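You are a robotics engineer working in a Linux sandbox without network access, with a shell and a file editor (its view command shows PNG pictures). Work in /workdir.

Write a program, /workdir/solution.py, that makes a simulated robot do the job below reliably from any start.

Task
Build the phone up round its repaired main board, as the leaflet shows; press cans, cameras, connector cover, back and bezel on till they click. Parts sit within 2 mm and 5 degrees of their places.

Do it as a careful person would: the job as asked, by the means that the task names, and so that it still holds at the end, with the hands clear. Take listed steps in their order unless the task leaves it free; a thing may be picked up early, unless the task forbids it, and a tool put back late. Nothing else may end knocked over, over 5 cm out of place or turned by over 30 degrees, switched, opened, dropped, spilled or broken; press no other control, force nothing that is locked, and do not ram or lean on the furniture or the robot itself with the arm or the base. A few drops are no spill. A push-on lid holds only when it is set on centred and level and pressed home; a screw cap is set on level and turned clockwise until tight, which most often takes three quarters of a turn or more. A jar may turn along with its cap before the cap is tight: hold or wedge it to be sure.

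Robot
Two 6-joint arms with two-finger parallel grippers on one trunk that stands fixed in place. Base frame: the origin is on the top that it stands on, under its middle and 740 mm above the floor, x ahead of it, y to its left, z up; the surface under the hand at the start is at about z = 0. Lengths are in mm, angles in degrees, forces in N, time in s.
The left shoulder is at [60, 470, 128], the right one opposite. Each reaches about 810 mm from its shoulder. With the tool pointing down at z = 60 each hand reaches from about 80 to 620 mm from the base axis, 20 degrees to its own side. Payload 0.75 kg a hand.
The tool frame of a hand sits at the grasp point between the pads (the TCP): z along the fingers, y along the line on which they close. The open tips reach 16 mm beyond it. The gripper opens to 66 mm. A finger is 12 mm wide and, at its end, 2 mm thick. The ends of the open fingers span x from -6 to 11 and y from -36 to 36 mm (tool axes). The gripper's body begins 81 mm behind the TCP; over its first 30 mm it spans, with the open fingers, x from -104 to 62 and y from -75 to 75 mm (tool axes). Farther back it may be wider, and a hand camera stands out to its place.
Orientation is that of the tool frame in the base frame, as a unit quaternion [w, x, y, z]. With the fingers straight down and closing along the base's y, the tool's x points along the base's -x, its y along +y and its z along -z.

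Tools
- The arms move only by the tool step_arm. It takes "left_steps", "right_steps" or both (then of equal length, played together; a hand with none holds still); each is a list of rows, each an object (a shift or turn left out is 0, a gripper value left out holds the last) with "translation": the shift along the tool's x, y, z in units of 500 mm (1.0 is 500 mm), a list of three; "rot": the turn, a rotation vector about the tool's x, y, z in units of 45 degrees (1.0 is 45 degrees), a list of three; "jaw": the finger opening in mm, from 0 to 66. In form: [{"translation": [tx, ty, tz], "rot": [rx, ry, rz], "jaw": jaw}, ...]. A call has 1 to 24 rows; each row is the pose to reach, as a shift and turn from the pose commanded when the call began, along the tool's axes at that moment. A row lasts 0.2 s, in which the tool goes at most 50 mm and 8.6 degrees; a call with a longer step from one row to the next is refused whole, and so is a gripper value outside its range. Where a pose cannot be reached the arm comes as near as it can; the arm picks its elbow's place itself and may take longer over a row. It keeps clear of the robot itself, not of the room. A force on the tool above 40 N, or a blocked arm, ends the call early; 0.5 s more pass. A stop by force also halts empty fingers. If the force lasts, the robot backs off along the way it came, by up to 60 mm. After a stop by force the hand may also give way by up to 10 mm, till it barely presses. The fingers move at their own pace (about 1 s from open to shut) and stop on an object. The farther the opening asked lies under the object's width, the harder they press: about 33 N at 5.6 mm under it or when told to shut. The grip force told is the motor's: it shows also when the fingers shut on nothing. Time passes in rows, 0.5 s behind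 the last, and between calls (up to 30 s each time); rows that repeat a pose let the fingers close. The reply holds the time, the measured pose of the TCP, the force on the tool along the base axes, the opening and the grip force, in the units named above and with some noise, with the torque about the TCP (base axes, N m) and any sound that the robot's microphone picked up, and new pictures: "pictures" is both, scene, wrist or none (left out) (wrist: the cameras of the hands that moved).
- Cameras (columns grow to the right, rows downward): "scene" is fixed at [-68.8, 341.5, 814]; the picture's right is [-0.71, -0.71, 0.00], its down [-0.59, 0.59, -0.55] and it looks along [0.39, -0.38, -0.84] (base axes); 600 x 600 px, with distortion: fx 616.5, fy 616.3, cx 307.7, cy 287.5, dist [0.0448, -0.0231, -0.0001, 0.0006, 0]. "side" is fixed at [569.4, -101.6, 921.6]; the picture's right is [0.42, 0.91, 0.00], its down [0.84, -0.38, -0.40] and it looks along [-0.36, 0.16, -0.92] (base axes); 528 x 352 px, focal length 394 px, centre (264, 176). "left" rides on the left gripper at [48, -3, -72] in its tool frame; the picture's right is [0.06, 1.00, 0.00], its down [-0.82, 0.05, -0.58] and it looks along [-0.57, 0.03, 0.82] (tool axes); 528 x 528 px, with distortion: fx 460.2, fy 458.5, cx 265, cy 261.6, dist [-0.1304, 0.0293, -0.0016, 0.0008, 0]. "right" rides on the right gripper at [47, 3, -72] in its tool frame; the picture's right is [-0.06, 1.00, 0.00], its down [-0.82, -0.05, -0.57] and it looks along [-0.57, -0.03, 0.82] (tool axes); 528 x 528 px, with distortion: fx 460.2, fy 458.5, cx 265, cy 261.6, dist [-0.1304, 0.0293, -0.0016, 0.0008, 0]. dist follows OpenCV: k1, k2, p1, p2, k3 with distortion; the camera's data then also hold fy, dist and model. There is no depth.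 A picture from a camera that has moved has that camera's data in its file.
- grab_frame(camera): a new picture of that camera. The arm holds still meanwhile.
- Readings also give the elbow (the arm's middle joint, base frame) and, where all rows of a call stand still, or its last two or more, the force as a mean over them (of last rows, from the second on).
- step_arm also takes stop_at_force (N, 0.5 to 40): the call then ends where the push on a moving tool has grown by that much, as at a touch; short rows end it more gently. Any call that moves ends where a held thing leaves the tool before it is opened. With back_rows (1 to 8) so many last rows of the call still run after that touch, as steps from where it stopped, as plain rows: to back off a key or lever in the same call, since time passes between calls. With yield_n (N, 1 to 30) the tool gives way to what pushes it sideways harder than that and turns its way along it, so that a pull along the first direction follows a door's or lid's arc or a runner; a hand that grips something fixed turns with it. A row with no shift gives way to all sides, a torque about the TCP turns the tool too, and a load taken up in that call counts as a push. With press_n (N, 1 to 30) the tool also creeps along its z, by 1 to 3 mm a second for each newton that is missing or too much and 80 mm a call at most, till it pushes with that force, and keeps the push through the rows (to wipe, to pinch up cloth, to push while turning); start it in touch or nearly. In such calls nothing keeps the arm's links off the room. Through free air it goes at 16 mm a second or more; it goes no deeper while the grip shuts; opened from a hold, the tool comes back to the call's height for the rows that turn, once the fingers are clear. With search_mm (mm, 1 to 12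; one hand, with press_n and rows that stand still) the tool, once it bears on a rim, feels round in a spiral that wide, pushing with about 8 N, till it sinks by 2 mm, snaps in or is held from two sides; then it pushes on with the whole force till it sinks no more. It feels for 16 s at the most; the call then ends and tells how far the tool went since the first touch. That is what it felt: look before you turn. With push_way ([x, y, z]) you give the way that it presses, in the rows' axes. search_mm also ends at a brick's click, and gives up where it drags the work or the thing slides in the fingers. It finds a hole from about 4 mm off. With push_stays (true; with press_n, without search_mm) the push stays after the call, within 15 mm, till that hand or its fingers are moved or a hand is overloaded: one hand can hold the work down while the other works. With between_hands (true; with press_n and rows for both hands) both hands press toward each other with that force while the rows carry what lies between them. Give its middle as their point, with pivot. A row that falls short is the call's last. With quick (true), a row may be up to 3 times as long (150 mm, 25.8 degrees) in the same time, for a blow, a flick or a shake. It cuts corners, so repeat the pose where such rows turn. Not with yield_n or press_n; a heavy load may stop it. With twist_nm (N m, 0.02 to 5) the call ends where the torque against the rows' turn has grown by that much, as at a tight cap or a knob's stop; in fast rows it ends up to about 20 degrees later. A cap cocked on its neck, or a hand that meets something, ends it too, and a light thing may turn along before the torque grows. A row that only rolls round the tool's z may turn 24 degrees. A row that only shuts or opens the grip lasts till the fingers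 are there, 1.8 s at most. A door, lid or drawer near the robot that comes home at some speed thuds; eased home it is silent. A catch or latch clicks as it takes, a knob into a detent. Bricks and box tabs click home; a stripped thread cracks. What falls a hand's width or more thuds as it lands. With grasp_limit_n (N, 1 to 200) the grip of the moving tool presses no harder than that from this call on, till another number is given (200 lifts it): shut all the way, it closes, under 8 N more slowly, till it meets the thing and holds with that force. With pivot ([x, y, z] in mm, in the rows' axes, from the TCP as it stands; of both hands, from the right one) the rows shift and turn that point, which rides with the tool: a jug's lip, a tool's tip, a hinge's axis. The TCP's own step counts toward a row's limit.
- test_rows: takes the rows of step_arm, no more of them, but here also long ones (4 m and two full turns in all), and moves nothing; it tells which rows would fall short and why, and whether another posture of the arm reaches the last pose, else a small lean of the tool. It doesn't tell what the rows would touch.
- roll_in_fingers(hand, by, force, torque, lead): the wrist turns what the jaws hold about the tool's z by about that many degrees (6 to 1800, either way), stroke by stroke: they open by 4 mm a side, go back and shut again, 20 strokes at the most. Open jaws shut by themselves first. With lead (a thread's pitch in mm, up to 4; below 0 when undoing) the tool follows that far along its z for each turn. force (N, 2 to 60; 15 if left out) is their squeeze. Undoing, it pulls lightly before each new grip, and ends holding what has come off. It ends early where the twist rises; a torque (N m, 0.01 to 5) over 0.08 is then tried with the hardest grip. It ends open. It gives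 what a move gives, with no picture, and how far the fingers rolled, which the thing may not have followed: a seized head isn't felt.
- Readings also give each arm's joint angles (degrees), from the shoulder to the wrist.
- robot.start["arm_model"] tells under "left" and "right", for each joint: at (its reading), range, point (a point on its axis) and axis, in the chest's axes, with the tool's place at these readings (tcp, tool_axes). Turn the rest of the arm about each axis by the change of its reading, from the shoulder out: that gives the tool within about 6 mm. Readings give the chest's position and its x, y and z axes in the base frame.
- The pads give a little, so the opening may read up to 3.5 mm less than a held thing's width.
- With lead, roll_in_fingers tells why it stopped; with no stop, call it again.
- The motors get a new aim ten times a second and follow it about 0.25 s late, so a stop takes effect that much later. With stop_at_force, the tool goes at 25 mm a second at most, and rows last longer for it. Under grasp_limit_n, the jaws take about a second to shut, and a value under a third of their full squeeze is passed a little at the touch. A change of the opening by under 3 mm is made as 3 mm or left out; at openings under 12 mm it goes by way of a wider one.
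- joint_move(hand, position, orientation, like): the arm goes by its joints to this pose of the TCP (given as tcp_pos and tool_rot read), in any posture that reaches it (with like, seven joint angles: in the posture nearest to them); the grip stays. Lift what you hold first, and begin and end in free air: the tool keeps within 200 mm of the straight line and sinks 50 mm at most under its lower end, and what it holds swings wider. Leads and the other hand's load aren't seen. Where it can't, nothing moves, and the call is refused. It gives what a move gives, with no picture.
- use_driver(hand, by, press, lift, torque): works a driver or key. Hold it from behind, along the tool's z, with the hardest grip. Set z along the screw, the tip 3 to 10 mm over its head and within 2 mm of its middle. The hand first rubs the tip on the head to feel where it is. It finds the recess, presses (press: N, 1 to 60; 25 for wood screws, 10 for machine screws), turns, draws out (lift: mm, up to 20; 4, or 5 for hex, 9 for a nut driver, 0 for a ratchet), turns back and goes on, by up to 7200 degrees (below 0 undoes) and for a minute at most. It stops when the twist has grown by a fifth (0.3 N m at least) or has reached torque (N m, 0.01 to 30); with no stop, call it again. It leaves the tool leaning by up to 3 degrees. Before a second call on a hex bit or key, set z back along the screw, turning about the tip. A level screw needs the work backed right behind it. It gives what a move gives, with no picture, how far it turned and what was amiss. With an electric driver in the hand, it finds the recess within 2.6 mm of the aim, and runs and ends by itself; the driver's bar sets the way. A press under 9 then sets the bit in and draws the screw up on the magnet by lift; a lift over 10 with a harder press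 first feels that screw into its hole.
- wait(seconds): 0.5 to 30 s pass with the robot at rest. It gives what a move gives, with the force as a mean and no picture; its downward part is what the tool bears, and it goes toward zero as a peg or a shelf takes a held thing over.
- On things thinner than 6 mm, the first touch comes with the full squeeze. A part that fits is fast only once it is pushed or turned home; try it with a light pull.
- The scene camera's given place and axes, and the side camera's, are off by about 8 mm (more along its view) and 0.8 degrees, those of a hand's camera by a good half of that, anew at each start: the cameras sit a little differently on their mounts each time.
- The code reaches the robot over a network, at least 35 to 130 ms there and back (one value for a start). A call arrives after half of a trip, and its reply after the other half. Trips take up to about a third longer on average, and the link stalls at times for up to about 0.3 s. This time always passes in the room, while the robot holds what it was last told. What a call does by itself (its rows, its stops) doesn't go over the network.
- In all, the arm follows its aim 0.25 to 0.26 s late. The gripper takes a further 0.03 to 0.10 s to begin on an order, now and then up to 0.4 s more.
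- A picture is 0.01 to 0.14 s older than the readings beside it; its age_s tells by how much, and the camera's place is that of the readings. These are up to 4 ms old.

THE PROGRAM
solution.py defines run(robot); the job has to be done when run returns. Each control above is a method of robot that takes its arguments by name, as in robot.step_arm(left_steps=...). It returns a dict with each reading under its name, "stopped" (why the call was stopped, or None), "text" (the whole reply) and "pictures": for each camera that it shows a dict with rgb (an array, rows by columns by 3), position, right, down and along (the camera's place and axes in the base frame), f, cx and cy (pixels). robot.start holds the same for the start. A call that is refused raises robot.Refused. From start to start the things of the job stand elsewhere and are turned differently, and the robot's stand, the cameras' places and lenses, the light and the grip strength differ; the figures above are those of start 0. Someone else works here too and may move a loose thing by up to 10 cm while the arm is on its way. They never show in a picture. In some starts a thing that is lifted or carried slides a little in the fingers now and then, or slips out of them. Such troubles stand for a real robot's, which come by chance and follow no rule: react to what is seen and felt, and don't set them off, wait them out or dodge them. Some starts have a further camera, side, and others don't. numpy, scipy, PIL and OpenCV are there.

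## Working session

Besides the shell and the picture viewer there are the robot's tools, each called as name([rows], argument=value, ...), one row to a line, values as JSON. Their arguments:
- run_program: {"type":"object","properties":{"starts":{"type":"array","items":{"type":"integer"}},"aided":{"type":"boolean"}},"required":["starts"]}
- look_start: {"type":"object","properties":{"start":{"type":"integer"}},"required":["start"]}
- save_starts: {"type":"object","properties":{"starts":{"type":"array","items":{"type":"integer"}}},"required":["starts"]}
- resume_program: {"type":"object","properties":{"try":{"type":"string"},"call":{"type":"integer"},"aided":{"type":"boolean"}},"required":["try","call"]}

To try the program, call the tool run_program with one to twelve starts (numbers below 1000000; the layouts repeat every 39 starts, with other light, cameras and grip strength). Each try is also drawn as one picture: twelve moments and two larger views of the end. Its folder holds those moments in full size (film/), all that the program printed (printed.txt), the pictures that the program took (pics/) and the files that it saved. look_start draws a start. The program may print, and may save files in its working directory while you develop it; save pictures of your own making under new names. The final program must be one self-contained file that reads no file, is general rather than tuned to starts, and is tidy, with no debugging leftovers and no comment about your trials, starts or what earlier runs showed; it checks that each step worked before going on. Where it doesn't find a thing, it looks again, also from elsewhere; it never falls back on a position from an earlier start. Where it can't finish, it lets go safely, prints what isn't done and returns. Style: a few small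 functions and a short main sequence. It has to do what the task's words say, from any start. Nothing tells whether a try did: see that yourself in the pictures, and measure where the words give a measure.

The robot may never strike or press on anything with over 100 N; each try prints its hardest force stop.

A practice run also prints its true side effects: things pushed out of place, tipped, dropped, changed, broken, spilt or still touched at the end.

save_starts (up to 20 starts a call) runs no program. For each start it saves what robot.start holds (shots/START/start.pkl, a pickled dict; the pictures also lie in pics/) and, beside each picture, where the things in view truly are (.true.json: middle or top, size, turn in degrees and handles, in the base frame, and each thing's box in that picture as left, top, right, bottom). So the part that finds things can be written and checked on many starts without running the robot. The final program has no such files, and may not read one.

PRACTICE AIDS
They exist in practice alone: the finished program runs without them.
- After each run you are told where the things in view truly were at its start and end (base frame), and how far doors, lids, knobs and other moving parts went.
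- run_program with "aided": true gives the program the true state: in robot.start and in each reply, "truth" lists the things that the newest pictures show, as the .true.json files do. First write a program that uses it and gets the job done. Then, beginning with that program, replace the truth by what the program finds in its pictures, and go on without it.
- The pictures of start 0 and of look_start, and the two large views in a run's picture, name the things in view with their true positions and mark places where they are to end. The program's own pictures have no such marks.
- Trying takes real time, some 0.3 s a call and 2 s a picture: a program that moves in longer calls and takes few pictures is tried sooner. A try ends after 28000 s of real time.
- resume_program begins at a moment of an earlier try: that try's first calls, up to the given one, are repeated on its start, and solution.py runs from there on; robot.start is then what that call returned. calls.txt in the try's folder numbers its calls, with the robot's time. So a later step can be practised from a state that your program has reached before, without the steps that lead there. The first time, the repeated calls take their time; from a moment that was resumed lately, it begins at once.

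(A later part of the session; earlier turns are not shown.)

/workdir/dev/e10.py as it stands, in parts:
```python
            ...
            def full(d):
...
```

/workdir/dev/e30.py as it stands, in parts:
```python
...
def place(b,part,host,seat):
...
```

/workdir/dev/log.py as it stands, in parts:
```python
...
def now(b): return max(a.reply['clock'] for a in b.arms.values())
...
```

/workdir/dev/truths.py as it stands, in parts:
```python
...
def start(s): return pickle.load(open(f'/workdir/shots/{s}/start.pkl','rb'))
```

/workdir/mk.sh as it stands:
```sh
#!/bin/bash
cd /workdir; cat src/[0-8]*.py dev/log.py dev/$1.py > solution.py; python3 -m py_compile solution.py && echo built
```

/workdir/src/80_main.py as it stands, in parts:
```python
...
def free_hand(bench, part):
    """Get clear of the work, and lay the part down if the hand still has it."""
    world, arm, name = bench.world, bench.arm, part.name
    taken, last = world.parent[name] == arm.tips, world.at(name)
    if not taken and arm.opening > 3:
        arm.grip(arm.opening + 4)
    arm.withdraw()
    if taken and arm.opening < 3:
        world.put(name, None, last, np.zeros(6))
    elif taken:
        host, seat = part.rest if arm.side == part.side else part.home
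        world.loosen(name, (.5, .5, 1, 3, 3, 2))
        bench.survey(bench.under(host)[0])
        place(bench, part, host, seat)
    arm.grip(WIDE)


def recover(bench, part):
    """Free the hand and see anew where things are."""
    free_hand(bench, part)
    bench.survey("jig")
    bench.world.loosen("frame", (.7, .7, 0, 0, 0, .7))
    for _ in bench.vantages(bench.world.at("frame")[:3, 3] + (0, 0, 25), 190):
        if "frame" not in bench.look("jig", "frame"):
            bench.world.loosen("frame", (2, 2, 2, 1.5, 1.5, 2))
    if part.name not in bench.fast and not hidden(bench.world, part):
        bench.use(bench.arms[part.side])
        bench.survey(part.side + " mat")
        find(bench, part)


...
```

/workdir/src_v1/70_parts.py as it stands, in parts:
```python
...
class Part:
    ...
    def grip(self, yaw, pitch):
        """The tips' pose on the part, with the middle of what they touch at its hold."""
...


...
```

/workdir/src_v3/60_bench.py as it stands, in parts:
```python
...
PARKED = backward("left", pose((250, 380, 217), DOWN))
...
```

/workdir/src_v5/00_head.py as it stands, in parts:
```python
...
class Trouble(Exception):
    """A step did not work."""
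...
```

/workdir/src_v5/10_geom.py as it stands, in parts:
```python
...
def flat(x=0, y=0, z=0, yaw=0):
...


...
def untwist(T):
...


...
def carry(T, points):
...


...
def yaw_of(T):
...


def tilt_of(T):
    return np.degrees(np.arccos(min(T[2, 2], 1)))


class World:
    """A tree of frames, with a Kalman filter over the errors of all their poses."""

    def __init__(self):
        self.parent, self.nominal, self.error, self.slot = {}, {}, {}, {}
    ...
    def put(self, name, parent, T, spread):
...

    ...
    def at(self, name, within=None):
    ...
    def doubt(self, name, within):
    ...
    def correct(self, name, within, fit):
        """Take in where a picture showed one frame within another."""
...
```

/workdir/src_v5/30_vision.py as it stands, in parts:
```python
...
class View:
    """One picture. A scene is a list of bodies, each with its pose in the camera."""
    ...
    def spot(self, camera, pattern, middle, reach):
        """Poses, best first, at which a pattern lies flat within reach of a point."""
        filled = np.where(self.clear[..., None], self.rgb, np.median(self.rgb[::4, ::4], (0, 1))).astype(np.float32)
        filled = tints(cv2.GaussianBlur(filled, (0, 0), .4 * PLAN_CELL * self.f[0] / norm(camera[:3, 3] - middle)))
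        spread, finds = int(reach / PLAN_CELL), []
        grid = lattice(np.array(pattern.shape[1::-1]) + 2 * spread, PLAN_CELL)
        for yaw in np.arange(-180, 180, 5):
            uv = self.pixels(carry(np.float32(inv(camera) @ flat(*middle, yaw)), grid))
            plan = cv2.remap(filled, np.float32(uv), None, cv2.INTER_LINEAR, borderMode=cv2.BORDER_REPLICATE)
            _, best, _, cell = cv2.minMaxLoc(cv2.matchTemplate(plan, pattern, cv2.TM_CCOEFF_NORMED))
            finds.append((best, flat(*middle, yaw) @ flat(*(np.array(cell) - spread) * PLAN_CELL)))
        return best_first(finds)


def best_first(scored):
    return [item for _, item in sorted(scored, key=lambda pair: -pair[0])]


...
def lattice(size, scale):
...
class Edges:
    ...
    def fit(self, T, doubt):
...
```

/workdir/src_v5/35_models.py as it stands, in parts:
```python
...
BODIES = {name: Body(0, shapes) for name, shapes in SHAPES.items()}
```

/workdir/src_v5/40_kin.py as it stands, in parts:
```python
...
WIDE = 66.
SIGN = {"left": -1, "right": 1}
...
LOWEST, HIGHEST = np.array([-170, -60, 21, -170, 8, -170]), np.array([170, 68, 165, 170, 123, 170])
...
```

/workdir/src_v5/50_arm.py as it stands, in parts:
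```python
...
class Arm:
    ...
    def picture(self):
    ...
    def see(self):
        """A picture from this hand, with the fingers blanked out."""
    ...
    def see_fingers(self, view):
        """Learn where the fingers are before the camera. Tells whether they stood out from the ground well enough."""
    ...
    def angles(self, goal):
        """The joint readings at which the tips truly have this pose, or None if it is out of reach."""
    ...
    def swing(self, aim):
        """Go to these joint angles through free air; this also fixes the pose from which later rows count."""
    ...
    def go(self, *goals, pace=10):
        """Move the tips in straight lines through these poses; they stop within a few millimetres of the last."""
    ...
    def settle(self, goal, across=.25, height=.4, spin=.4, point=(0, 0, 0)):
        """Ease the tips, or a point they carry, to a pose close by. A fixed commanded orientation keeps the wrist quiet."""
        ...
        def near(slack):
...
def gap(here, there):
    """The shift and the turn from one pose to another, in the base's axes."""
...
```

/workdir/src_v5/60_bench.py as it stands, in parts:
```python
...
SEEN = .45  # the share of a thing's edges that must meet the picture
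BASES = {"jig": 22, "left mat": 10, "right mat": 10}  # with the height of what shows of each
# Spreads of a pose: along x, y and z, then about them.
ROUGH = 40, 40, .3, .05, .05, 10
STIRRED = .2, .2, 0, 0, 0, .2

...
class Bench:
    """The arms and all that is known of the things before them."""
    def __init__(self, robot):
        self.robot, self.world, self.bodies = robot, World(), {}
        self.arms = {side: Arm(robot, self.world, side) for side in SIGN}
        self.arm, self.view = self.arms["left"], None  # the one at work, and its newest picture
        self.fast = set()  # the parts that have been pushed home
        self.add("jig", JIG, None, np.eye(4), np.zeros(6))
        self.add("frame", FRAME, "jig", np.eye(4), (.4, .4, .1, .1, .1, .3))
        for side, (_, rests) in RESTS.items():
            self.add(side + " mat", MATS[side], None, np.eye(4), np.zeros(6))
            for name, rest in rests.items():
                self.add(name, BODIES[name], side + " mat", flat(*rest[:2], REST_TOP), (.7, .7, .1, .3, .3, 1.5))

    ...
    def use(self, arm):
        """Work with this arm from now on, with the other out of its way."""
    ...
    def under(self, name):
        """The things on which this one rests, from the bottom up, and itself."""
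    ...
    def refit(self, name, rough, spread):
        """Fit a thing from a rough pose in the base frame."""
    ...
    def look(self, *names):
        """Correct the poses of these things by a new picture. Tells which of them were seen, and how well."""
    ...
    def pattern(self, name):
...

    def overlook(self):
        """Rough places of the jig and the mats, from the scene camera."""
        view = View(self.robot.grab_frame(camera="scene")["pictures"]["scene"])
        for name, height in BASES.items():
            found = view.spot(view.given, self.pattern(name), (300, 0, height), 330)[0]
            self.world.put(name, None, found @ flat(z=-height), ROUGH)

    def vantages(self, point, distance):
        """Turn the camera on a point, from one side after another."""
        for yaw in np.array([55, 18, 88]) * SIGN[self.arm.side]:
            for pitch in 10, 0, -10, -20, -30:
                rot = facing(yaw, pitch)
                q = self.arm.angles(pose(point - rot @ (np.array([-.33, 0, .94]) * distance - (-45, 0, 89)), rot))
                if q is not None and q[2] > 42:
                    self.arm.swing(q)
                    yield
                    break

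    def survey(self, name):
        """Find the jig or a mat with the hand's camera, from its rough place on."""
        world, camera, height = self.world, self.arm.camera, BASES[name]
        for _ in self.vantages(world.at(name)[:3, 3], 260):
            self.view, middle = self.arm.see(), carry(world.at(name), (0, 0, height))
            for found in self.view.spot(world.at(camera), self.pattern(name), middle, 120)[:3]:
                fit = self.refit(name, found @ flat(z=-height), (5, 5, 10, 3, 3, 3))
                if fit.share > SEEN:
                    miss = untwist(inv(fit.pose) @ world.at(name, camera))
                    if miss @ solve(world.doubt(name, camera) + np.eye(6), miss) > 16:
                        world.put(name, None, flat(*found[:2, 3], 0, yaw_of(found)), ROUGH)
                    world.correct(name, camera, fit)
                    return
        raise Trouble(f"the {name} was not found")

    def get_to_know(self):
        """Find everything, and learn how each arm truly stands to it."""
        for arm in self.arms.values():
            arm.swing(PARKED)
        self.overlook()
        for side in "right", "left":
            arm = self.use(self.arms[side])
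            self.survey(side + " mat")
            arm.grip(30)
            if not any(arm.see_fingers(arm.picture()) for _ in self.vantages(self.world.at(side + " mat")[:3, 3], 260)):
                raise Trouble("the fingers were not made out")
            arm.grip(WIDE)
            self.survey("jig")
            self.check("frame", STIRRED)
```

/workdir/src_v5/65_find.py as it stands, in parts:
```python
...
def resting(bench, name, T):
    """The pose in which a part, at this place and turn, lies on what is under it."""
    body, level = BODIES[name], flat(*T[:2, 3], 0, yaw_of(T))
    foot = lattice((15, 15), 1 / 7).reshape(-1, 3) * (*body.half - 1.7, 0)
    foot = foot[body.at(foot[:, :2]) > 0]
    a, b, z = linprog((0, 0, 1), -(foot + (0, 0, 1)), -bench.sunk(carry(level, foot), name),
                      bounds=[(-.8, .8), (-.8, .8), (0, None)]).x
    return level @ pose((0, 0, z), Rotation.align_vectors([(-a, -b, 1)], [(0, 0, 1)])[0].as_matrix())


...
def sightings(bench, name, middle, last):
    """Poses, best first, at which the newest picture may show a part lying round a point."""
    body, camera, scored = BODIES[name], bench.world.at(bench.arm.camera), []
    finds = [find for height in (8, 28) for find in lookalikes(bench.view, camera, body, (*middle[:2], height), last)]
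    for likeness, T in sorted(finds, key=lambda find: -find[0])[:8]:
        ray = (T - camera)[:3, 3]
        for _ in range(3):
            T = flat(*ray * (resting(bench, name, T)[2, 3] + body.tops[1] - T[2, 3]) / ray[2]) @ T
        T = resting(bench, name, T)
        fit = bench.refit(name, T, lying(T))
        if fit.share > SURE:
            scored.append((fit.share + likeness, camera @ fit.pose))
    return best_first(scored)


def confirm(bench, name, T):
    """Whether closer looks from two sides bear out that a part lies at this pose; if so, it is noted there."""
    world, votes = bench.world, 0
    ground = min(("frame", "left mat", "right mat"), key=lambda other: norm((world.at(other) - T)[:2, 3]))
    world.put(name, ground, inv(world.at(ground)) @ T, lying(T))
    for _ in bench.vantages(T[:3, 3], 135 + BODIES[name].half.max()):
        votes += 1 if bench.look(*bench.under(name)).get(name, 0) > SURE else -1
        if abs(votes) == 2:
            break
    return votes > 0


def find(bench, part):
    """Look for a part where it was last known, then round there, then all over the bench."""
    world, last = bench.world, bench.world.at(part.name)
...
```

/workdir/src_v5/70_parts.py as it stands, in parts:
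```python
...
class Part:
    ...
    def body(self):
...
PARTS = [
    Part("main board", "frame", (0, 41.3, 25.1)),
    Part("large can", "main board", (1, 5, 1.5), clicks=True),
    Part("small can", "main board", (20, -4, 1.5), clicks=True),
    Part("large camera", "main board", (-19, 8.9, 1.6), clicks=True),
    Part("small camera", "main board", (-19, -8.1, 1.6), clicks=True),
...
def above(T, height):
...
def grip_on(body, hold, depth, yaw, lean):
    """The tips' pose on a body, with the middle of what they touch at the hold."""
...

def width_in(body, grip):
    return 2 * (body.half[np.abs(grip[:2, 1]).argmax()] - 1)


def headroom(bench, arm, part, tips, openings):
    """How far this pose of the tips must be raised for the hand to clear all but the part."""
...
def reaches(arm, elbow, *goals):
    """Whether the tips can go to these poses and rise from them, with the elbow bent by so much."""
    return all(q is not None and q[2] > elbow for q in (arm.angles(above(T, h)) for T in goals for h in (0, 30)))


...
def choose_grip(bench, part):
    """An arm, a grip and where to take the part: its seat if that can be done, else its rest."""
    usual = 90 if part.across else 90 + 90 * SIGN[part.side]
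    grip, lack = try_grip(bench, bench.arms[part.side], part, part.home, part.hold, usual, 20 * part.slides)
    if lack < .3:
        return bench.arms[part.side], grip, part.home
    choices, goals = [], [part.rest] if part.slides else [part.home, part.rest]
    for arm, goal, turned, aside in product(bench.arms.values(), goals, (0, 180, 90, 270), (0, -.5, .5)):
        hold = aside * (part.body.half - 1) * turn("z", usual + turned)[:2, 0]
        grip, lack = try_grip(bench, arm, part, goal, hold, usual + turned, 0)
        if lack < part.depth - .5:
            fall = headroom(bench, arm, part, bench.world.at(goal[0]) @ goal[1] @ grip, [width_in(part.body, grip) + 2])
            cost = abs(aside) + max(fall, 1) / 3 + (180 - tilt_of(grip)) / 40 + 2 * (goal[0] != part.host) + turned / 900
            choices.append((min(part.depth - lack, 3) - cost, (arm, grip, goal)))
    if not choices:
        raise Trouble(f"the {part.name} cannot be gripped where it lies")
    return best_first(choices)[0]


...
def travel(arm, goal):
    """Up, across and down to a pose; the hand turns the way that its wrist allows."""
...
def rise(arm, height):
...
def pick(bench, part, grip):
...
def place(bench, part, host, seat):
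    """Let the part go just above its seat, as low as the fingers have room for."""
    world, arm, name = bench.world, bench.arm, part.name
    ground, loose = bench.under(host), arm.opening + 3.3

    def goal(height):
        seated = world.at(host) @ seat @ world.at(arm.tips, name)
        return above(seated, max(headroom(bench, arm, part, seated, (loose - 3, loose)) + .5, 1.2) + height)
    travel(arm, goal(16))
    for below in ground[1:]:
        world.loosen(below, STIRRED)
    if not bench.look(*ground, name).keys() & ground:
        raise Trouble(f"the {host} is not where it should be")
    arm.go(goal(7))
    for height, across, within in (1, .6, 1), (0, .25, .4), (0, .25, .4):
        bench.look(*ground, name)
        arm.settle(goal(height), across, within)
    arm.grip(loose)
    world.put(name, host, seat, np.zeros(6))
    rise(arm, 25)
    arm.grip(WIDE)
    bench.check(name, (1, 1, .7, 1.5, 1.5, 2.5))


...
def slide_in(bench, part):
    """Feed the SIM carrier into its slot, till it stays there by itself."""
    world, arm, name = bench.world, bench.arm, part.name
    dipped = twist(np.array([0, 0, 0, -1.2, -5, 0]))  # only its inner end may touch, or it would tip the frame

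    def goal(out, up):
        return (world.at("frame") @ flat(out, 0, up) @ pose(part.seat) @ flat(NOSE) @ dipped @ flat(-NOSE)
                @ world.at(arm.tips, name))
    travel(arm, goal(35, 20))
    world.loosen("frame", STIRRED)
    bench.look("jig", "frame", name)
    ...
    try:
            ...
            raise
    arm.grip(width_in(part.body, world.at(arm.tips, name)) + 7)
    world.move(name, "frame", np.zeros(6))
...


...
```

```bash
cd /workdir && python3 - <<'E'
import glob,re
for f in sorted(glob.glob('runs/04[01]_*/full.txt')+glob.glob('runs/03[89]_*/full.txt')):
    L=open(f).read().split('\n'); cur=None; out=[]
    for l in L:
        m=re.match(r'== confirm t=\d+ (.*) (left|right)$',l)
        if m: cur=m[1]; sh=[]; continue
        if cur and l.startswith('  v') and cur in l: sh.append(l.split('share ')[1][:4])
        if cur and l.startswith('confirm'):
            out.append(cur.split()[0]+(':' if 'True' in l else '!')+'/'.join(s[1:] for s in sh)); cur=None
    if out: print(f.split('/')[1],' '.join(out))
E
```

```text
038_start12 charging:.76/.68 back:.64/.65 bezel!.46/.28 bezel:.96/.97
038_start14 coil:.89/.88
038_start31 SIM:.82/.81
039_start54 coil:.87/.87
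039_start55 charging:.64/.75
041_start20 battery:.96/.89 coil!.23/.20 coil:.93/.94 coil:.95/.94 coil:.82/.82 coil:.81/.82 SIM:.91/.87 SIM:.89/.89 SIM:.91/.89 SIM:.89/.88 SIM:.90/.88 SIM:.90/.89 SIM:.91/.88 SIM:.89/.87
041_start21 battery:.97/.87 coil:.94/.94 coil:.92/.91 coil:.93/.96 SIM:.88/.85 SIM:.86/.85
041_start23 battery:.94/.94 coil:.84/.86 coil:.88/.86 coil:.78/.83 SIM:.94/.94 SIM:.93/.94 SIM:.96/.95 SIM!.02/.01 SIM:.96/.91 SIM:.96/.96 SIM:.97/.96
041_start24 battery:.95/.95 coil!.42/.41 coil:.97/.96 coil:.89/.90 coil:.89/.89 coil:.88/.88 coil:.96/.94 coil:.80/.84 coil:.75/.67 coil:.93/.77 SIM:.88/.86 SIM:.89/.88 back:.83/.80 back:.83/.81 back:.83/.81 back:.83/.82 back:.83/.79 back:.83/.80 back:.83/.78 back:.82/.79
041_start26 battery:.94/.91 coil:.87/.86 coil:.86/.86 coil:.86/.86 SIM:.88/.85 SIM:.85/.83 SIM:.87/.84 SIM!.00/.00 SIM:.77/.77 SIM:.80/.81 SIM:.80/.79 SIM:.80/.80 SIM:.77/.79
041_start27 battery:.92/.78 battery:.96/.95 coil:.86/.91 coil:.75/.78 coil:.80/.75 coil:.83/.84 SIM:.62/.57/.60 SIM!.61/.57/.56 SIM:.65/.61 SIM:.65/.63 SIM:.65/.62 SIM:.60/.60 SIM!.57/.59/.55 SIM:.64/.59
041_start28 battery:.95/.95 coil:.92/.89 coil:.89/.91 coil:.89/.92 coil:.96/.91 SIM:.91/.88 SIM:.91/.88 SIM:.91/.84 SIM:.90/.88 SIM:.91/.88 SIM:.90/.89 SIM:.90/.87 SIM:.89/.88 back:.71/.72 back:.92/.92 bezel:.95/.96
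```

```bash
cd /workdir && python3 - <<'E'
import re
def sub(f,a,b,n=1):
    s=open(f).read(); assert s.count(a)>=1,(f,a); assert n==0 or s.count(a)==n,(f,a,s.count(a)); open(f,'w').write(s.replace(a,b))
f='src/30_vision.py'
sub(f,'"""Poses, best first, at which a pattern lies flat within reach of a point."""','"""Poses at which a pattern may lie flat within reach of a point, each with its score."""')
sub(f,'''        return best_first(finds)
''','''        return [b for a, b, c in zip(finds[-1:] + finds, finds, finds[1:] + finds) if b[0] >= max(a[0], c[0])]
''')
sub(f,'''def best_first(scored):
    return [item for _, item in sorted(scored, key=lambda pair: -pair[0])]
''','''def ranked(scored):
    return sorted(scored, key=lambda pair: -pair[0])


def best_of(scored):
    return ranked(scored)[0][1]
''')
f='src/60_bench.py'
sub(f,'''BASES = {"jig": 22, "left mat": 10, "right mat": 10}  # with the height of what shows of each
''','''# The middle of the stretch of table that is searched for each, at the height of what shows of it.
BASES = {"jig": (300, 0, 22), "left mat": (300, 200, 10), "right mat": (300, -200, 10)}
''')
s=open(f).read()
a=s.index('    def overlook(self):'); b=s.index('    def vantages(')
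s=s[:a]+'''    def overlook(self):
        """Rough places of the jig and the mats, from the scene camera; an arm may hide one in either picture."""
        views = [View(reply["pictures"]["scene"]) for reply in (self.robot.start, self.robot.grab_frame(camera="scene"))]
        for name, middle in BASES.items():
            found = best_of(find for view in views for find in view.spot(view.given, self.pattern(name), middle, 220))
            self.world.put(name, None, level(found), ROUGH)

'''+s[b:]
a=s.index('    def survey(self, name):'); b=s.index('    def get_to_know(')
s=s[:a]+'''    def recognise(self, name, middle):
        """The best fit of the jig or a mat round a point in a new picture, if there is any."""
        self.view = self.arm.see()
        finds = ranked(self.view.spot(self.world.at(self.arm.camera), self.pattern(name), middle, 120))[:3]
        fits = [(score, self.refit(name, level(found), (5, 5, 10, 3, 3, 3))) for score, found in finds]
        return best_of([(0, None), *((score + fit.share, fit) for score, fit in fits if fit.share > SEEN)])

    def survey(self, name):
        """Find the jig or a mat with the hand's camera: round its rough place, else in its stretch of table."""
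        world, camera = self.world, self.arm.camera
        for middle in carry(world.at(name), (0, 0, BASES[name][2])), np.array(BASES[name]):
            for _ in self.vantages(middle, 260):
                if fit := self.recognise(name, middle):
                    miss = untwist(inv(fit.pose) @ world.at(name, camera))
                    if miss @ solve(world.doubt(name, camera) + np.eye(6), miss) > 16:
                        world.put(name, None, level(world.at(camera) @ fit.pose), ROUGH)
                    return world.correct(name, camera, fit)
        raise Trouble(f"the {name} was not found")

    def recheck(self, name):
        """Search for the jig or a mat if it no longer shows in its place, though a fallen part may just hide it."""
        if not any(self.look(name) for _ in self.vantages(self.world.at(name)[:3, 3], 260)):
            with suppress(Trouble):
                self.survey(name)

'''+s[b:]
open(f,'w').write(s)
f='src/10_geom.py'
sub(f,'''def tilt_of(T):
    return np.degrees(np.arccos(min(T[2, 2], 1)))
''','''def tilt_of(T):
    return np.degrees(np.arccos(min(T[2, 2], 1)))


def level(T):
    """This pose, laid flat on the table."""
    return flat(*T[:2, 3], 0, yaw_of(T))
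''')
f='src/65_find.py'
sub(f,'''    body, level = BODIES[name], flat(*T[:2, 3], 0, yaw_of(T))
''','''    body = BODIES[name]
''')
sub(f,'carry(level, foot)','carry(level(T), foot)')
sub(f,'return level @ pose','return level(T) @ pose')
sub(f,'sorted(finds, key=lambda find: -find[0])[:8]','ranked(finds)[:8]')
sub(f,'return best_first(scored)','return [T for _, T in ranked(scored)]')
f='src/70_parts.py'
sub(f,'best_first(choices)[0]','best_of(choices)')
sub(f,'''def width_in(body, grip):
    return 2 * (body.half[np.abs(grip[:2, 1]).argmax()] - 1)
''','''def width_in(body, grip):
    """How wide the body is where the fingers close on it."""
    points = carry(inv(grip), body.points)
    return np.ptp(points[np.abs(points[:, 0]) < 6.5, 1])
''')
sub(f,'arm.grip(width_in(part.body, world.at(arm.tips, name)) + 7)','arm.grip(arm.opening + 7.5)')
sub(f,'''    """Whether the tips can go to these poses and rise from them, with the elbow bent by so much."""
    return all(q is not None and q[2] > elbow for q in (arm.angles(above(T, h)) for T in goals for h in (0, 30)))
''','''    """Whether the tips can go to these poses and rise from them, with the elbow bent by so much and the wrist free."""
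    postures = (arm.angles(above(T, height)) for T in goals for height in (0, 30))
    return all(q is not None and q[2] > elbow and abs(q[5]) < HIGHEST[5] - 8 for q in postures)
''')
sub(f,'''    if not bench.look(*ground, name).keys() & ground:
''','''    if not bench.look(*ground, name).keys() & ground and host == part.host:
''')
f='src/80_main.py'
sub(f,'bench.survey(bench.under(host)[0])','bench.recheck(bench.under(host)[0])')
sub(f,'bench.survey("jig")','bench.recheck("jig")')
sub(f,'bench.survey(part.side + " mat")','bench.recheck(part.side + " mat")')
E
grep -n best_first src/*.py
python3 - <<'E'
import sys; sys.path.insert(0,'/workdir/dev')
from head import *
for p in PARTS:
    usual = 90 if p.across else 90 + 90 * SIGN[p.side]
    for lean in (0,20,40):
        g=grip_on(p.body,np.array(p.hold),p.depth,usual,lean); print(p.name,lean,round(width_in(p.body,g),2),round(2 * (p.body.half[np.abs(g[:2, 1]).argmax()] - 1),2),end=' | ')
    print()
E
```

```text
main board 0 38.0 38.0 | main board 20 38.0 38.0 | main board 40 38.0 38.0 | 
large can 0 22.0 22.0 | large can 20 22.0 22.0 | large can 40 22.0 22.0 | 
small can 0 14.0 14.0 | small can 20 14.0 14.0 | small can 40 14.0 14.0 | 
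large camera 0 12.2 12.4 | large camera 20 12.2 12.4 | large camera 40 12.2 12.4 | 
small camera 0 9.8 10.0 | small camera 20 9.8 10.0 | small camera 40 9.8 10.0 | 
connector cover 0 20.0 20.0 | connector cover 20 20.0 20.0 | connector cover 40 20.0 20.0 | 
coin motor 0 9.68 9.7 | coin motor 20 9.68 9.7 | coin motor 40 9.68 9.7 | 
earpiece 0 12.7 12.7 | earpiece 20 12.7 12.7 | earpiece 40 12.7 12.7 | 
charging board 0 18.7 18.7 | charging board 20 18.7 18.7 | charging board 40 18.7 18.7 | 
loudspeaker 0 18.5 18.5 | loudspeaker 20 18.5 18.5 | loudspeaker 40 18.5 18.5 | 
battery 0 51.2 51.5 | battery 20 51.2 51.5 | battery 40 51.2 51.5 | 
coil plate 0 51.8 51.8 | coil plate 20 51.8 51.8 | coil plate 40 51.8 51.8 | 
SIM carrier 0 14.9 14.9 | SIM carrier 20 14.9 14.9 | SIM carrier 40 14.9 14.9 | 
back 0 60.3 60.3 | back 20 60.3 60.3 | back 40 60.3 60.3 | 
bezel 0 16.8 16.8 | bezel 20 16.8 16.8 | bezel 40 16.8 16.8 | 
```

```bash
cd /workdir && python3 - <<'E'
def sub(f,a,b,n=1):
    s=open(f).read(); assert s.count(a)>=1,(f,a); assert n==0 or s.count(a)==n,(f,a,s.count(a)); open(f,'w').write(s.replace(a,b))
f='src/65_find.py'
sub(f,'''    foot = lattice((15, 15), 1 / 7).reshape(-1, 3) * (*body.half - 1.7, 0)
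    foot = foot[body.at(foot[:, :2]) > 0]
''','''    foot = lattice(((2 * body.half - 3) / 1.3 + 1).astype(int), 1.3).reshape(-1, 3)
    foot = foot[body.at(foot[:, :2]) > 0]
''')
sub(f,'''        if abs(votes) == 2:
            break
    return votes > 0
''','''        if abs(votes) == 2:
            break
    rest = resting(bench, name, world.at(name))
    if tilt_of(rest) < 1 and norm(gap(world.at(name), rest)[2:5] / (1.5, 4, 4)) < 1:
        world.put(name, ground, inv(world.at(ground)) @ rest, LAID)
    return votes > 0
''')
sub('src/60_bench.py','REST_TOP), (.7, .7, .1, .3, .3, 1.5))','REST_TOP), LAID)')
sub('src/60_bench.py','STIRRED = .2','LAID = .7, .7, .1, .3, .3, 1.5\nSTIRRED = .2')
E
cat > dev/e31.py <<'E'
from dataclasses import replace
KEY={'battery':'battery','coil plate':'coil','SIM carrier':'sim card','back':'phone back','bezel':'bezel'}
def true(b,name):
    r=b.robot.grab_frame(camera='scene')
    return [(t['centre'],t['yaw'],t['tilt']) for t in r.get('truth',[]) if KEY[name] in t['name']]
def lay(b,part,T):
    arm=b.arm; w=b.world
    goal=lambda h: above(T@w.at(arm.tips,part.name),h)
    h=max(-goal(0)[2,3],0)+1.2
    travel(arm,goal(h+8)); arm.settle(goal(h),1,.5,3); arm.grip(arm.opening+4); rise(arm,25); arm.grip(WIDE)
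    assert confirm(b,part.name,T)
@quiet
def run(robot):
    b=Bench(robot); w=b.world; rng=np.random.default_rng(int(abs(sum(robot.start['left_tcp_pos']))*10))
    for a in b.arms.values(): a.swing(PARKED)
    b.overlook(); arm=b.use(b.arms['right']); b.survey('right mat'); arm.grip(30)
    any(arm.see_fingers(arm.picture()) for _ in b.vantages(w.at('right mat')[:3,3],260)); arm.grip(WIDE); b.survey('jig')
    part=[p for p in PARTS if p.name==('coil plate' if rng.random()<.5 else 'back')][0]; name=part.name
    T=flat(w.at('jig')[0,3]-(135 if name=='coil plate' else 140),-55,0,yaw_of(w.at('jig')) if name=='coil plate' else -150)
    if name=='back': T=flat(w.at('jig')[0,3],w.at('jig')[1,3]+100,0,yaw_of(w.at('jig'))) if w.at('jig')[1,3]<-25 else T
    print(name,T[:3,3],resting(b,name,T)[:3,3])
    _,grip,_=choose_grip(b,part); pick(b,part,grip); lay(b,part,T)
    combos=[(s,d) for s in (2,4,10) for d in (.3,1.2)]
    for k in rng.permutation(6):
        s,d=combos[k]; p=replace(part,squeeze=s)
        usual = 90 if part.across else 90 + 90 * SIGN[part.side]
        grip=grip_on(p.body,np.zeros(2),p.body.tops[1]+d,usual,0)
        try:
            pick(b,p,grip); o=arm.opening
            arm.go(flat(0,30,10)@w.at(arm.tips),pace=20); sh=b.look(name)
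            print('HELD',s,d,o,arm.opening,sh,untwist(w.at(arm.tips,name))[:3],true(b,name))
            lay(b,p,T)
        except Trouble as e:
            print('LOST',s,d,e,true(b,name))
            recover(b,p)
E
./mk.sh e31
```

```text
built
```

run_program(starts=[2,3,4,5,6,8], aided=true)

```text
start 2: the program ran to its end; ended at 671 s after 477 calls; force stops 0; side effects: none; picture: runs/042_start2/film.png
truly, at the start (base frame, mm): repaired main board middle [119.0, 145.0, 16.0], turned -68.0 degrees; phone earpiece middle [262.0, 113.0, 15.0], turned -68.0 degrees; coin motor middle [149.0, 71.0, 15.0], turned -68.0 degrees; loudspeaker box middle [280.0, 215.0, 16.0], turned -68.0 degrees; small charging board middle [306.0, 150.0, 15.0], turned -68.0 degrees; flat phone battery middle [258.0, -213.0, 15.0], turned -105.0 degrees; charging coil plate middle [335.0, -234.0, 13.0], turned -105.0 degrees; sim card carrier middle [420.0, -245.0, 15.0], turned -105.0 degrees; large shield can middle [176.0, 179.0, 14.0], turned -68.0 degrees; small shield can middle [193.0, 137.0, 14.0], turned -68.0 degrees; connector cover middle [211.0, 93.0, 14.0], turned -68.0 degrees; large camera middle [227.0, 199.0, 15.0], turned -68.0 degrees; small camera middle [244.0, 158.0, 15.0], turned -68.0 degrees; teal phone back middle [281.0, -318.0, 14.0], turned -105.0 degrees; camera bezel middle [406.0, -315.0, 14.0], turned -105.0 degrees; open phone frame middle [308.0, -50.0, 27.0], turned -90.0 degrees
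truly, at the end (base frame, mm): repaired main board middle [119.0, 145.0, 16.0], turned -68.0 degrees; phone earpiece middle [262.0, 113.0, 15.0], turned -68.0 degrees; coin motor middle [149.0, 71.0, 15.0], turned -68.0 degrees; loudspeaker box middle [280.0, 215.0, 16.0], turned -68.0 degrees; small charging board middle [306.0, 150.0, 15.0], turned -68.0 degrees; flat phone battery middle [258.0, -213.0, 15.0], turned -105.0 degrees; charging coil plate middle [180.0, -57.0, 0.0], turned -92.0 degrees; sim card carrier middle [420.0, -245.0, 15.0], turned -105.0 degrees; large shield can middle [176.0, 179.0, 14.0], turned -68.0 degrees; small shield can middle [193.0, 137.0, 14.0], turned -68.0 degrees; connector cover middle [211.0, 93.0, 14.0], turned -68.0 degrees; large camera middle [227.0, 199.0, 15.0], turned -68.0 degrees; small camera middle [244.0, 158.0, 15.0], turned -68.0 degrees; teal phone back middle [281.0, -318.0, 14.0], turned -105.0 degrees; camera bezel middle [406.0, -315.0, 14.0], turned -105.0 degrees; open phone frame middle [308.0, -50.0, 27.0], turned -90.0 degrees
coil plate [174.04 -55.     0.  ] [174.04 -55.     0.  ]
confirm coil plate True [174. -55.   0.] -> [175.  -55.9   0. ] tilt 0 t=72
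LOST 10 0.3 stopped in row 6 (right hand): the held thing left the tool [([175.0, -54.0, 0.0], -89.0, 0)]
confirm coil plate True [177. -57.  -0.] -> [176.  -57.3  -0. ] tilt 0 t=128
regrip coil plate 51.5 [-0.67 -0.01  1.36]
regrip coil plate 16.7 [ -1.09 -15.89   2.31]
LOST 4 1.2 the coil plate is not where it should be [([163.0, -56.0, 0.0], -91.0, 0)]
confirm coil plate False [186. -58.  -0.] -> [185.7 -58.4   0. ] tilt 0 t=225
confirm coil plate True [165. -59.   0.] -> [164.6 -59.4   0. ] tilt 0 t=236
LOST 4 0.3 stopped in row 5 (right hand): the held thing left the tool [([163.0, -56.0, 0.0], -91.0, 0)]
confirm coil plate True [165. -59.  -0.] -> [165.3 -59.3  -0. ] tilt 0 t=296
regrip coil plate 51.1 [ 0.2  -0.06  1.5 ]
LOST 10 1.2 stopped in row 5 (right hand): the held thing left the tool [([160.0, -56.0, 0.0], -92.0, 0)]
confirm coil plate True [163. -59.   0.] -> [162.6 -59.5  -0. ] tilt 0 t=401
regrip coil plate 51.5 [ 0.02 -0.    1.27]
regrip coil plate 29.3 [ -0.09 -11.21   1.97]
LOST 2 1.2 the coil plate is not where it should be [([178.0, -55.0, 0.0], -92.0, 0)]
confirm coil plate False [172. -58.  -0.] -> [171.7 -58.3  -0. ] tilt 0 t=505
confirm coil plate True [182. -61.  -0.] -> [181.7 -61.3  -0. ] tilt 0 t=516
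regrip coil plate 20.5 [-2.74  1.5   7.62]
regrip coil plate 45.7 [-1.97  5.35  7.85]
regrip coil plate 54.2 [-1.74  4.55  7.69]
LOST 2 0.3 the coil plate was not gripped [([180.0, -57.0, 0.0], -92.0, 0)]
confirm coil plate True [181. -61.   0.] -> [181.8 -61.3   0. ] tilt 0 t=671

start 3: the program ran to its end; ended at 822 s after 608 calls; force stops 0; side effects: none; picture: runs/042_start3/film.png
truly, at the start (base frame, mm): repaired main board middle [154.0, 217.0, 16.0], turned -116.0 degrees; phone earpiece middle [225.0, 89.0, 15.0], turned -116.0 degrees; coin motor middle [119.0, 145.0, 15.0], turned -116.0 degrees; loudspeaker box middle [313.0, 144.0, 16.0], turned -116.0 degrees; small charging board middle [282.0, 81.0, 15.0], turned -116.0 degrees; flat phone battery middle [246.0, -191.0, 15.0], turned -106.0 degrees; charging coil plate middle [322.0, -214.0, 13.0], turned -106.0 degrees; sim card carrier middle [407.0, -226.0, 15.0], turned -106.0 degrees; large shield can middle [217.0, 197.0, 14.0], turned -116.0 degrees; small shield can middle [197.0, 157.0, 14.0], turned -116.0 degrees; connector cover middle [176.0, 114.0, 14.0], turned -116.0 degrees; large camera middle [266.0, 173.0, 15.0], turned -116.0 degrees; small camera middle [246.0, 132.0, 15.0], turned -116.0 degrees; teal phone back middle [267.0, -296.0, 14.0], turned -106.0 degrees; camera bezel middle [392.0, -296.0, 14.0], turned -106.0 degrees; open phone frame middle [308.0, -50.0, 27.0], turned -90.0 degrees
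truly, at the end (base frame, mm): repaired main board middle [154.0, 217.0, 16.0], turned -116.0 degrees; phone earpiece middle [225.0, 89.0, 15.0], turned -116.0 degrees; coin motor middle [119.0, 145.0, 15.0], turned -116.0 degrees; loudspeaker box middle [313.0, 144.0, 16.0], turned -116.0 degrees; small charging board middle [282.0, 81.0, 15.0], turned -116.0 degrees; flat phone battery middle [246.0, -191.0, 15.0], turned -106.0 degrees; charging coil plate middle [183.0, -57.0, 0.0], turned -91.0 degrees; sim card carrier middle [407.0, -226.0, 15.0], turned -106.0 degrees; large shield can middle [217.0, 197.0, 14.0], turned -116.0 degrees; small shield can middle [197.0, 157.0, 14.0], turned -116.0 degrees; connector cover middle [176.0, 114.0, 14.0], turned -116.0 degrees; large camera middle [266.0, 173.0, 15.0], turned -116.0 degrees; small camera middle [246.0, 132.0, 15.0], turned -116.0 degrees; teal phone back middle [267.0, -296.0, 14.0], turned -106.0 degrees; camera bezel middle [392.0, -296.0, 14.0], turned -106.0 degrees; open phone frame middle [308.0, -50.0, 27.0], turned -90.0 degrees
coil plate [168.89 -55.     0.  ] [168.89 -55.     0.  ]
confirm coil plate True [169. -55.   0.] -> [168.5 -54.8  -0. ] tilt 0 t=77
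regrip coil plate 51.4 [-0.45 -0.04  0.44]
LOST 4 0.3 stopped in row 5 (right hand): the held thing left the tool [([169.0, -53.0, 0.0], -93.0, 0)]
confirm coil plate True [165. -56.  -0.] -> [165.5 -55.7  -0. ] tilt 0 t=160
LOST 10 0.3 stopped in row 5 (right hand): the held thing left the tool [([168.0, -54.0, 0.0], -93.0, 0)]
confirm coil plate True [165. -56.  -0.] -> [164.7 -56.   -0. ] tilt 0 t=229
regrip coil plate 27.9 [ -1.23 -11.56   2.34]
LOST 10 1.2 the coil plate is not where it should be [([183.0, -55.0, 0.0], -92.0, 0)]
confirm coil plate False [173. -55.   0.] -> [173.  -55.3   0. ] tilt 0 t=335
confirm coil plate True [182. -60.   0.] -> [181.8 -60.3  -0. ] tilt 0 t=346
regrip coil plate 48.6 [-1.89  4.34  8.76]
regrip coil plate 45.4 [-2.11  4.86  8.83]
regrip coil plate 24.9 [-2.7   2.68  8.78]
LOST 2 1.2 the coil plate was not gripped [([183.0, -57.0, 0.0], -91.0, 0)]
confirm coil plate True [182. -60.   0.] -> [181.6 -60.3  -0. ] tilt 0 t=502
regrip coil plate 50.2 [-1.36  4.48  7.91]
regrip coil plate 41.5 [-2.04  4.53  7.88]
regrip coil plate 48.8 [-2.3   4.07  7.97]
LOST 2 0.3 the coil plate was not gripped [([183.0, -57.0, 0.0], -91.0, 0)]
confirm coil plate True [182. -61.   0.] -> [181.6 -60.4   0. ] tilt 0 t=672
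regrip coil plate 21.4 [-2.75  0.22  8.8 ]
regrip coil plate 20.7 [-2.01 -2.12  3.8 ]
regrip coil plate 20.4 [-1.78 -1.6   2.97]
LOST 4 1.2 the coil plate was not gripped [([183.0, -57.0, 0.0], -91.0, 0)]
confirm coil plate True [182. -60.   0.] -> [181.6 -60.5   0. ] tilt 0 t=822

start 4: the program ran to its end; ended at 84 s after 45 calls; force stops 0; side effects: none; picture: runs/042_start4/film.png
truly, at the start (base frame, mm): repaired main board middle [163.0, 141.0, 16.0], turned -78.0 degrees; phone earpiece middle [298.0, 85.0, 15.0], turned -78.0 degrees; coin motor middle [180.0, 63.0, 15.0], turned -78.0 degrees; loudspeaker box middle [333.0, 183.0, 16.0], turned -78.0 degrees; small charging board middle [348.0, 114.0, 15.0], turned -78.0 degrees; flat phone battery middle [164.0, -175.0, 15.0], turned -87.0 degrees; charging coil plate middle [244.0, -171.0, 13.0], turned -87.0 degrees; sim card carrier middle [328.0, -155.0, 15.0], turned -87.0 degrees; large shield can middle [225.0, 164.0, 14.0], turned -78.0 degrees; small shield can middle [234.0, 120.0, 14.0], turned -78.0 degrees; connector cover middle [244.0, 73.0, 14.0], turned -78.0 degrees; large camera middle [278.0, 176.0, 15.0], turned -78.0 degrees; small camera middle [288.0, 132.0, 15.0], turned -78.0 degrees; teal phone back middle [219.0, -267.0, 14.0], turned -87.0 degrees; camera bezel middle [337.0, -227.0, 14.0], turned -87.0 degrees; open phone frame middle [308.0, -50.0, 27.0], turned -90.0 degrees
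truly, at the end (base frame, mm): repaired main board middle [163.0, 141.0, 16.0], turned -78.0 degrees; phone earpiece middle [294.0, 94.0, 11.0], turned -79.0 degrees; coin motor middle [180.0, 63.0, 15.0], turned -78.0 degrees; loudspeaker box middle [333.0, 183.0, 16.0], turned -78.0 degrees; small charging board middle [348.0, 114.0, 15.0], turned -78.0 degrees; flat phone battery middle [164.0, -175.0, 15.0], turned -87.0 degrees; charging coil plate middle [244.0, -171.0, 13.0], turned -87.0 degrees; sim card carrier middle [328.0, -155.0, 15.0], turned -87.0 degrees; large shield can middle [225.0, 165.0, 14.0], turned -78.0 degrees; small shield can middle [234.0, 121.0, 14.0], turned -78.0 degrees; connector cover middle [244.0, 71.0, 15.0], turned -75.0 degrees; large camera middle [278.0, 176.0, 15.0], turned -78.0 degrees; small camera middle [288.0, 132.0, 15.0], turned -78.0 degrees; teal phone back middle [304.0, 51.0, 10.0], turned -88.0 degrees; camera bezel middle [337.0, -227.0, 14.0], turned -87.0 degrees; open phone frame middle [308.0, -50.0, 27.0], turned -90.0 degrees
back [312.55  41.41   0.  ] [312.55  41.41  10.63]
confirm back False [313.  41.   0.] -> [286.5  39.9   0.1] tilt 0 t=84
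Traceback (most recent call last):
  File "solution.py", line 1477, in go
    try: run(robot)
         ~~~^^^^^^^
  File "solution.py", line 1532, in run
    _,grip,_=choose_grip(b,part); pick(b,part,grip); lay(b,part,T)
                                                     ~~~^^^^^^^^^^
  File "solution.py", line 1521, in lay
    assert confirm(b,part.name,T)
           ~~~~~~~^^^^^^^^^^^^^^^
AssertionError

start 5: the program ran to its end; ended at 19 s after 11 calls; force stops 0; side effects: none; picture: runs/042_start5/film.png
truly, at the start (base frame, mm): repaired main board middle [215.0, 150.0, 16.0], turned -91.0 degrees; phone earpiece middle [334.0, 66.0, 15.0], turned -91.0 degrees; coin motor middle [214.0, 70.0, 15.0], turned -91.0 degrees; loudspeaker box middle [390.0, 153.0, 16.0], turned -91.0 degrees; small charging board middle [390.0, 83.0, 15.0], turned -91.0 degrees; flat phone battery middle [167.0, -189.0, 15.0], turned -81.0 degrees; charging coil plate middle [246.0, -177.0, 13.0], turned -81.0 degrees; sim card carrier middle [328.0, -151.0, 15.0], turned -81.0 degrees; large shield can middle [280.0, 159.0, 14.0], turned -91.0 degrees; small shield can middle [280.0, 114.0, 14.0], turned -91.0 degrees; connector cover middle [279.0, 66.0, 14.0], turned -91.0 degrees; large camera middle [335.0, 159.0, 15.0], turned -91.0 degrees; small camera middle [335.0, 114.0, 15.0], turned -91.0 degrees; teal phone back middle [232.0, -275.0, 14.0], turned -81.0 degrees; camera bezel middle [345.0, -222.0, 14.0], turned -81.0 degrees; open phone frame middle [308.0, -50.0, 27.0], turned -90.0 degrees
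truly, at the end (base frame, mm): repaired main board middle [215.0, 150.0, 16.0], turned -91.0 degrees; phone earpiece middle [334.0, 66.0, 15.0], turned -91.0 degrees; coin motor middle [214.0, 70.0, 15.0], turned -91.0 degrees; loudspeaker box middle [390.0, 153.0, 16.0], turned -91.0 degrees; small charging board middle [390.0, 83.0, 15.0], turned -91.0 degrees; flat phone battery middle [167.0, -189.0, 15.0], turned -81.0 degrees; charging coil plate middle [246.0, -177.0, 13.0], turned -81.0 degrees; sim card carrier middle [328.0, -151.0, 15.0], turned -81.0 degrees; large shield can middle [280.0, 159.0, 14.0], turned -91.0 degrees; small shield can middle [280.0, 114.0, 14.0], turned -91.0 degrees; connector cover middle [279.0, 66.0, 14.0], turned -91.0 degrees; large camera middle [335.0, 159.0, 15.0], turned -91.0 degrees; small camera middle [335.0, 114.0, 15.0], turned -91.0 degrees; teal phone back middle [232.0, -275.0, 14.0], turned -81.0 degrees; camera bezel middle [345.0, -222.0, 14.0], turned -81.0 degrees; open phone frame middle [308.0, -50.0, 27.0], turned -90.0 degrees
Traceback (most recent call last):
  File "solution.py", line 1477, in go
    try: run(robot)
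         ~~~^^^^^^^
  File "solution.py", line 1528, in run
    part=[p for p in PARTS if p.name==('coil plate' if rng.random()<.5 else 'back')][0]; name=part.name
         ~~~~~~~~~~~~~~~~~~~~~~~~~~~~~~~~~~~~~~~~~~~~~~~~~~~~~~~~~~~~~~~~~~~~~~~~~~~^^^
IndexError: list index out of range

start 6: the program ran to its end; ended at 19 s after 11 calls; force stops 0; side effects: none; picture: runs/042_start6/film.png
truly, at the start (base frame, mm): repaired main board middle [180.0, 167.0, 16.0], turned -82.0 degrees; phone earpiece middle [310.0, 101.0, 15.0], turned -82.0 degrees; coin motor middle [190.0, 88.0, 15.0], turned -82.0 degrees; loudspeaker box middle [352.0, 195.0, 16.0], turned -82.0 degrees; small charging board middle [362.0, 126.0, 15.0], turned -82.0 degrees; flat phone battery middle [158.0, -258.0, 15.0], turned -72.0 degrees; charging coil plate middle [234.0, -234.0, 13.0], turned -72.0 degrees; sim card carrier middle [312.0, -197.0, 15.0], turned -72.0 degrees; large shield can middle [243.0, 185.0, 14.0], turned -82.0 degrees; small shield can middle [249.0, 141.0, 14.0], turned -82.0 degrees; connector cover middle [255.0, 93.0, 14.0], turned -82.0 degrees; large camera middle [297.0, 193.0, 15.0], turned -82.0 degrees; small camera middle [303.0, 148.0, 15.0], turned -82.0 degrees; teal phone back middle [235.0, -334.0, 14.0], turned -72.0 degrees; camera bezel middle [338.0, -264.0, 14.0], turned -72.0 degrees; open phone frame middle [308.0, -50.0, 27.0], turned -90.0 degrees
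truly, at the end (base frame, mm): repaired main board middle [180.0, 167.0, 16.0], turned -82.0 degrees; phone earpiece middle [310.0, 101.0, 15.0], turned -82.0 degrees; coin motor middle [190.0, 88.0, 15.0], turned -82.0 degrees; loudspeaker box middle [352.0, 195.0, 16.0], turned -82.0 degrees; small charging board middle [362.0, 126.0, 15.0], turned -82.0 degrees; flat phone battery middle [158.0, -258.0, 15.0], turned -72.0 degrees; charging coil plate middle [234.0, -234.0, 13.0], turned -72.0 degrees; sim card carrier middle [312.0, -197.0, 15.0], turned -72.0 degrees; large shield can middle [243.0, 185.0, 14.0], turned -82.0 degrees; small shield can middle [249.0, 141.0, 14.0], turned -82.0 degrees; connector cover middle [255.0, 93.0, 14.0], turned -82.0 degrees; large camera middle [297.0, 193.0, 15.0], turned -82.0 degrees; small camera middle [303.0, 148.0, 15.0], turned -82.0 degrees; teal phone back middle [235.0, -334.0, 14.0], turned -72.0 degrees; camera bezel middle [338.0, -264.0, 14.0], turned -72.0 degrees; open phone frame middle [308.0, -50.0, 27.0], turned -90.0 degrees
Traceback (most recent call last):
  File "solution.py", line 1477, in go
    try: run(robot)
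         ~~~^^^^^^^
  File "solution.py", line 1528, in run
    part=[p for p in PARTS if p.name==('coil plate' if rng.random()<.5 else 'back')][0]; name=part.name
         ~~~~~~~~~~~~~~~~~~~~~~~~~~~~~~~~~~~~~~~~~~~~~~~~~~~~~~~~~~~~~~~~~~~~~~~~~~~^^^
IndexError: list index out of range

start 8: the program ran to its end; ended at 19 s after 11 calls; force stops 0; side effects: none; picture: runs/042_start8/film.png
truly, at the start (base frame, mm): repaired main board middle [187.0, 149.0, 16.0], turned -68.0 degrees; phone earpiece middle [330.0, 116.0, 15.0], turned -68.0 degrees; coin motor middle [217.0, 75.0, 15.0], turned -68.0 degrees; loudspeaker box middle [348.0, 218.0, 16.0], turned -68.0 degrees; small charging board middle [374.0, 153.0, 15.0], turned -68.0 degrees; flat phone battery middle [194.0, -181.0, 15.0], turned -118.0 degrees; charging coil plate middle [264.0, -219.0, 13.0], turned -118.0 degrees; sim card carrier middle [345.0, -248.0, 15.0], turned -118.0 degrees; large shield can middle [244.0, 182.0, 14.0], turned -68.0 degrees; small shield can middle [261.0, 140.0, 14.0], turned -68.0 degrees; connector cover middle [278.0, 96.0, 14.0], turned -68.0 degrees; large camera middle [295.0, 203.0, 15.0], turned -68.0 degrees; small camera middle [312.0, 161.0, 15.0], turned -68.0 degrees; teal phone back middle [193.0, -288.0, 14.0], turned -118.0 degrees; camera bezel middle [315.0, -314.0, 14.0], turned -118.0 degrees; open phone frame middle [308.0, -50.0, 27.0], turned -90.0 degrees
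truly, at the end (base frame, mm): repaired main board middle [187.0, 149.0, 16.0], turned -68.0 degrees; phone earpiece middle [330.0, 116.0, 15.0], turned -68.0 degrees; coin motor middle [217.0, 75.0, 15.0], turned -68.0 degrees; loudspeaker box middle [348.0, 218.0, 16.0], turned -68.0 degrees; small charging board middle [374.0, 153.0, 15.0], turned -68.0 degrees; flat phone battery middle [194.0, -181.0, 15.0], turned -118.0 degrees; charging coil plate middle [264.0, -219.0, 13.0], turned -118.0 degrees; sim card carrier middle [345.0, -248.0, 15.0], turned -118.0 degrees; large shield can middle [244.0, 182.0, 14.0], turned -68.0 degrees; small shield can middle [261.0, 140.0, 14.0], turned -68.0 degrees; connector cover middle [278.0, 96.0, 14.0], turned -68.0 degrees; large camera middle [295.0, 203.0, 15.0], turned -68.0 degrees; small camera middle [312.0, 161.0, 15.0], turned -68.0 degrees; teal phone back middle [193.0, -288.0, 14.0], turned -118.0 degrees; camera bezel middle [315.0, -314.0, 14.0], turned -118.0 degrees; open phone frame middle [308.0, -50.0, 27.0], turned -90.0 degrees
Traceback (most recent call last):
  File "solution.py", line 1477, in go
    try: run(robot)
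         ~~~^^^^^^^
  File "solution.py", line 1528, in run
    part=[p for p in PARTS if p.name==('coil plate' if rng.random()<.5 else 'back')][0]; name=part.name
         ~~~~~~~~~~~~~~~~~~~~~~~~~~~~~~~~~~~~~~~~~~~~~~~~~~~~~~~~~~~~~~~~~~~~~~~~~~~^^^
IndexError: list index out of range
```

```bash
cd /workdir && cat > dev/e32.py <<'E'
from dataclasses import replace
@quiet
def run(robot):
    b=Bench(robot); w=b.world
    for a in b.arms.values(): a.swing(PARKED)
    b.overlook(); arm=b.use(b.arms['right']); b.survey('right mat'); arm.grip(30)
    any(arm.see_fingers(arm.picture()) for _ in b.vantages(w.at('right mat')[:3,3],260)); arm.grip(WIDE); b.survey('jig')
    for rep in range(4):
      for name in 'coil plate','back':
        part=replace([p for p in PARTS if p.name==name][0],depth=7.5)
        try:
            usual = 90 if part.across else 90 + 90 * SIGN[part.side]
            grip=grip_on(part.body,np.zeros(2),part.depth,usual,0)
            if not reaches(arm,40,w.at(name)@grip): continue
            pick(b,part,grip); near=above(w.at(arm.tips),8); far=flat(*(np.array([290,-60])-near[:2,3]))@near; zs=[]
            for g in [far,near]*4:
                arm.go(g,pace=20); b.look(name); zs.append(w.at(arm.tips,name)[2,3])
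                if zs[-1]>zs[0]+1: break
            print(name,'t=%.0f'%now(b),np.round(zs,1),untwist(inv(grip)@w.at(arm.tips,name))[3:])
            place(b,part,*part.rest)
        except Trouble as e:
            print('LOST',name,'t=%.0f'%now(b),e,np.round(zs,1))
            return
E
./mk.sh e32
```

```text
built
```

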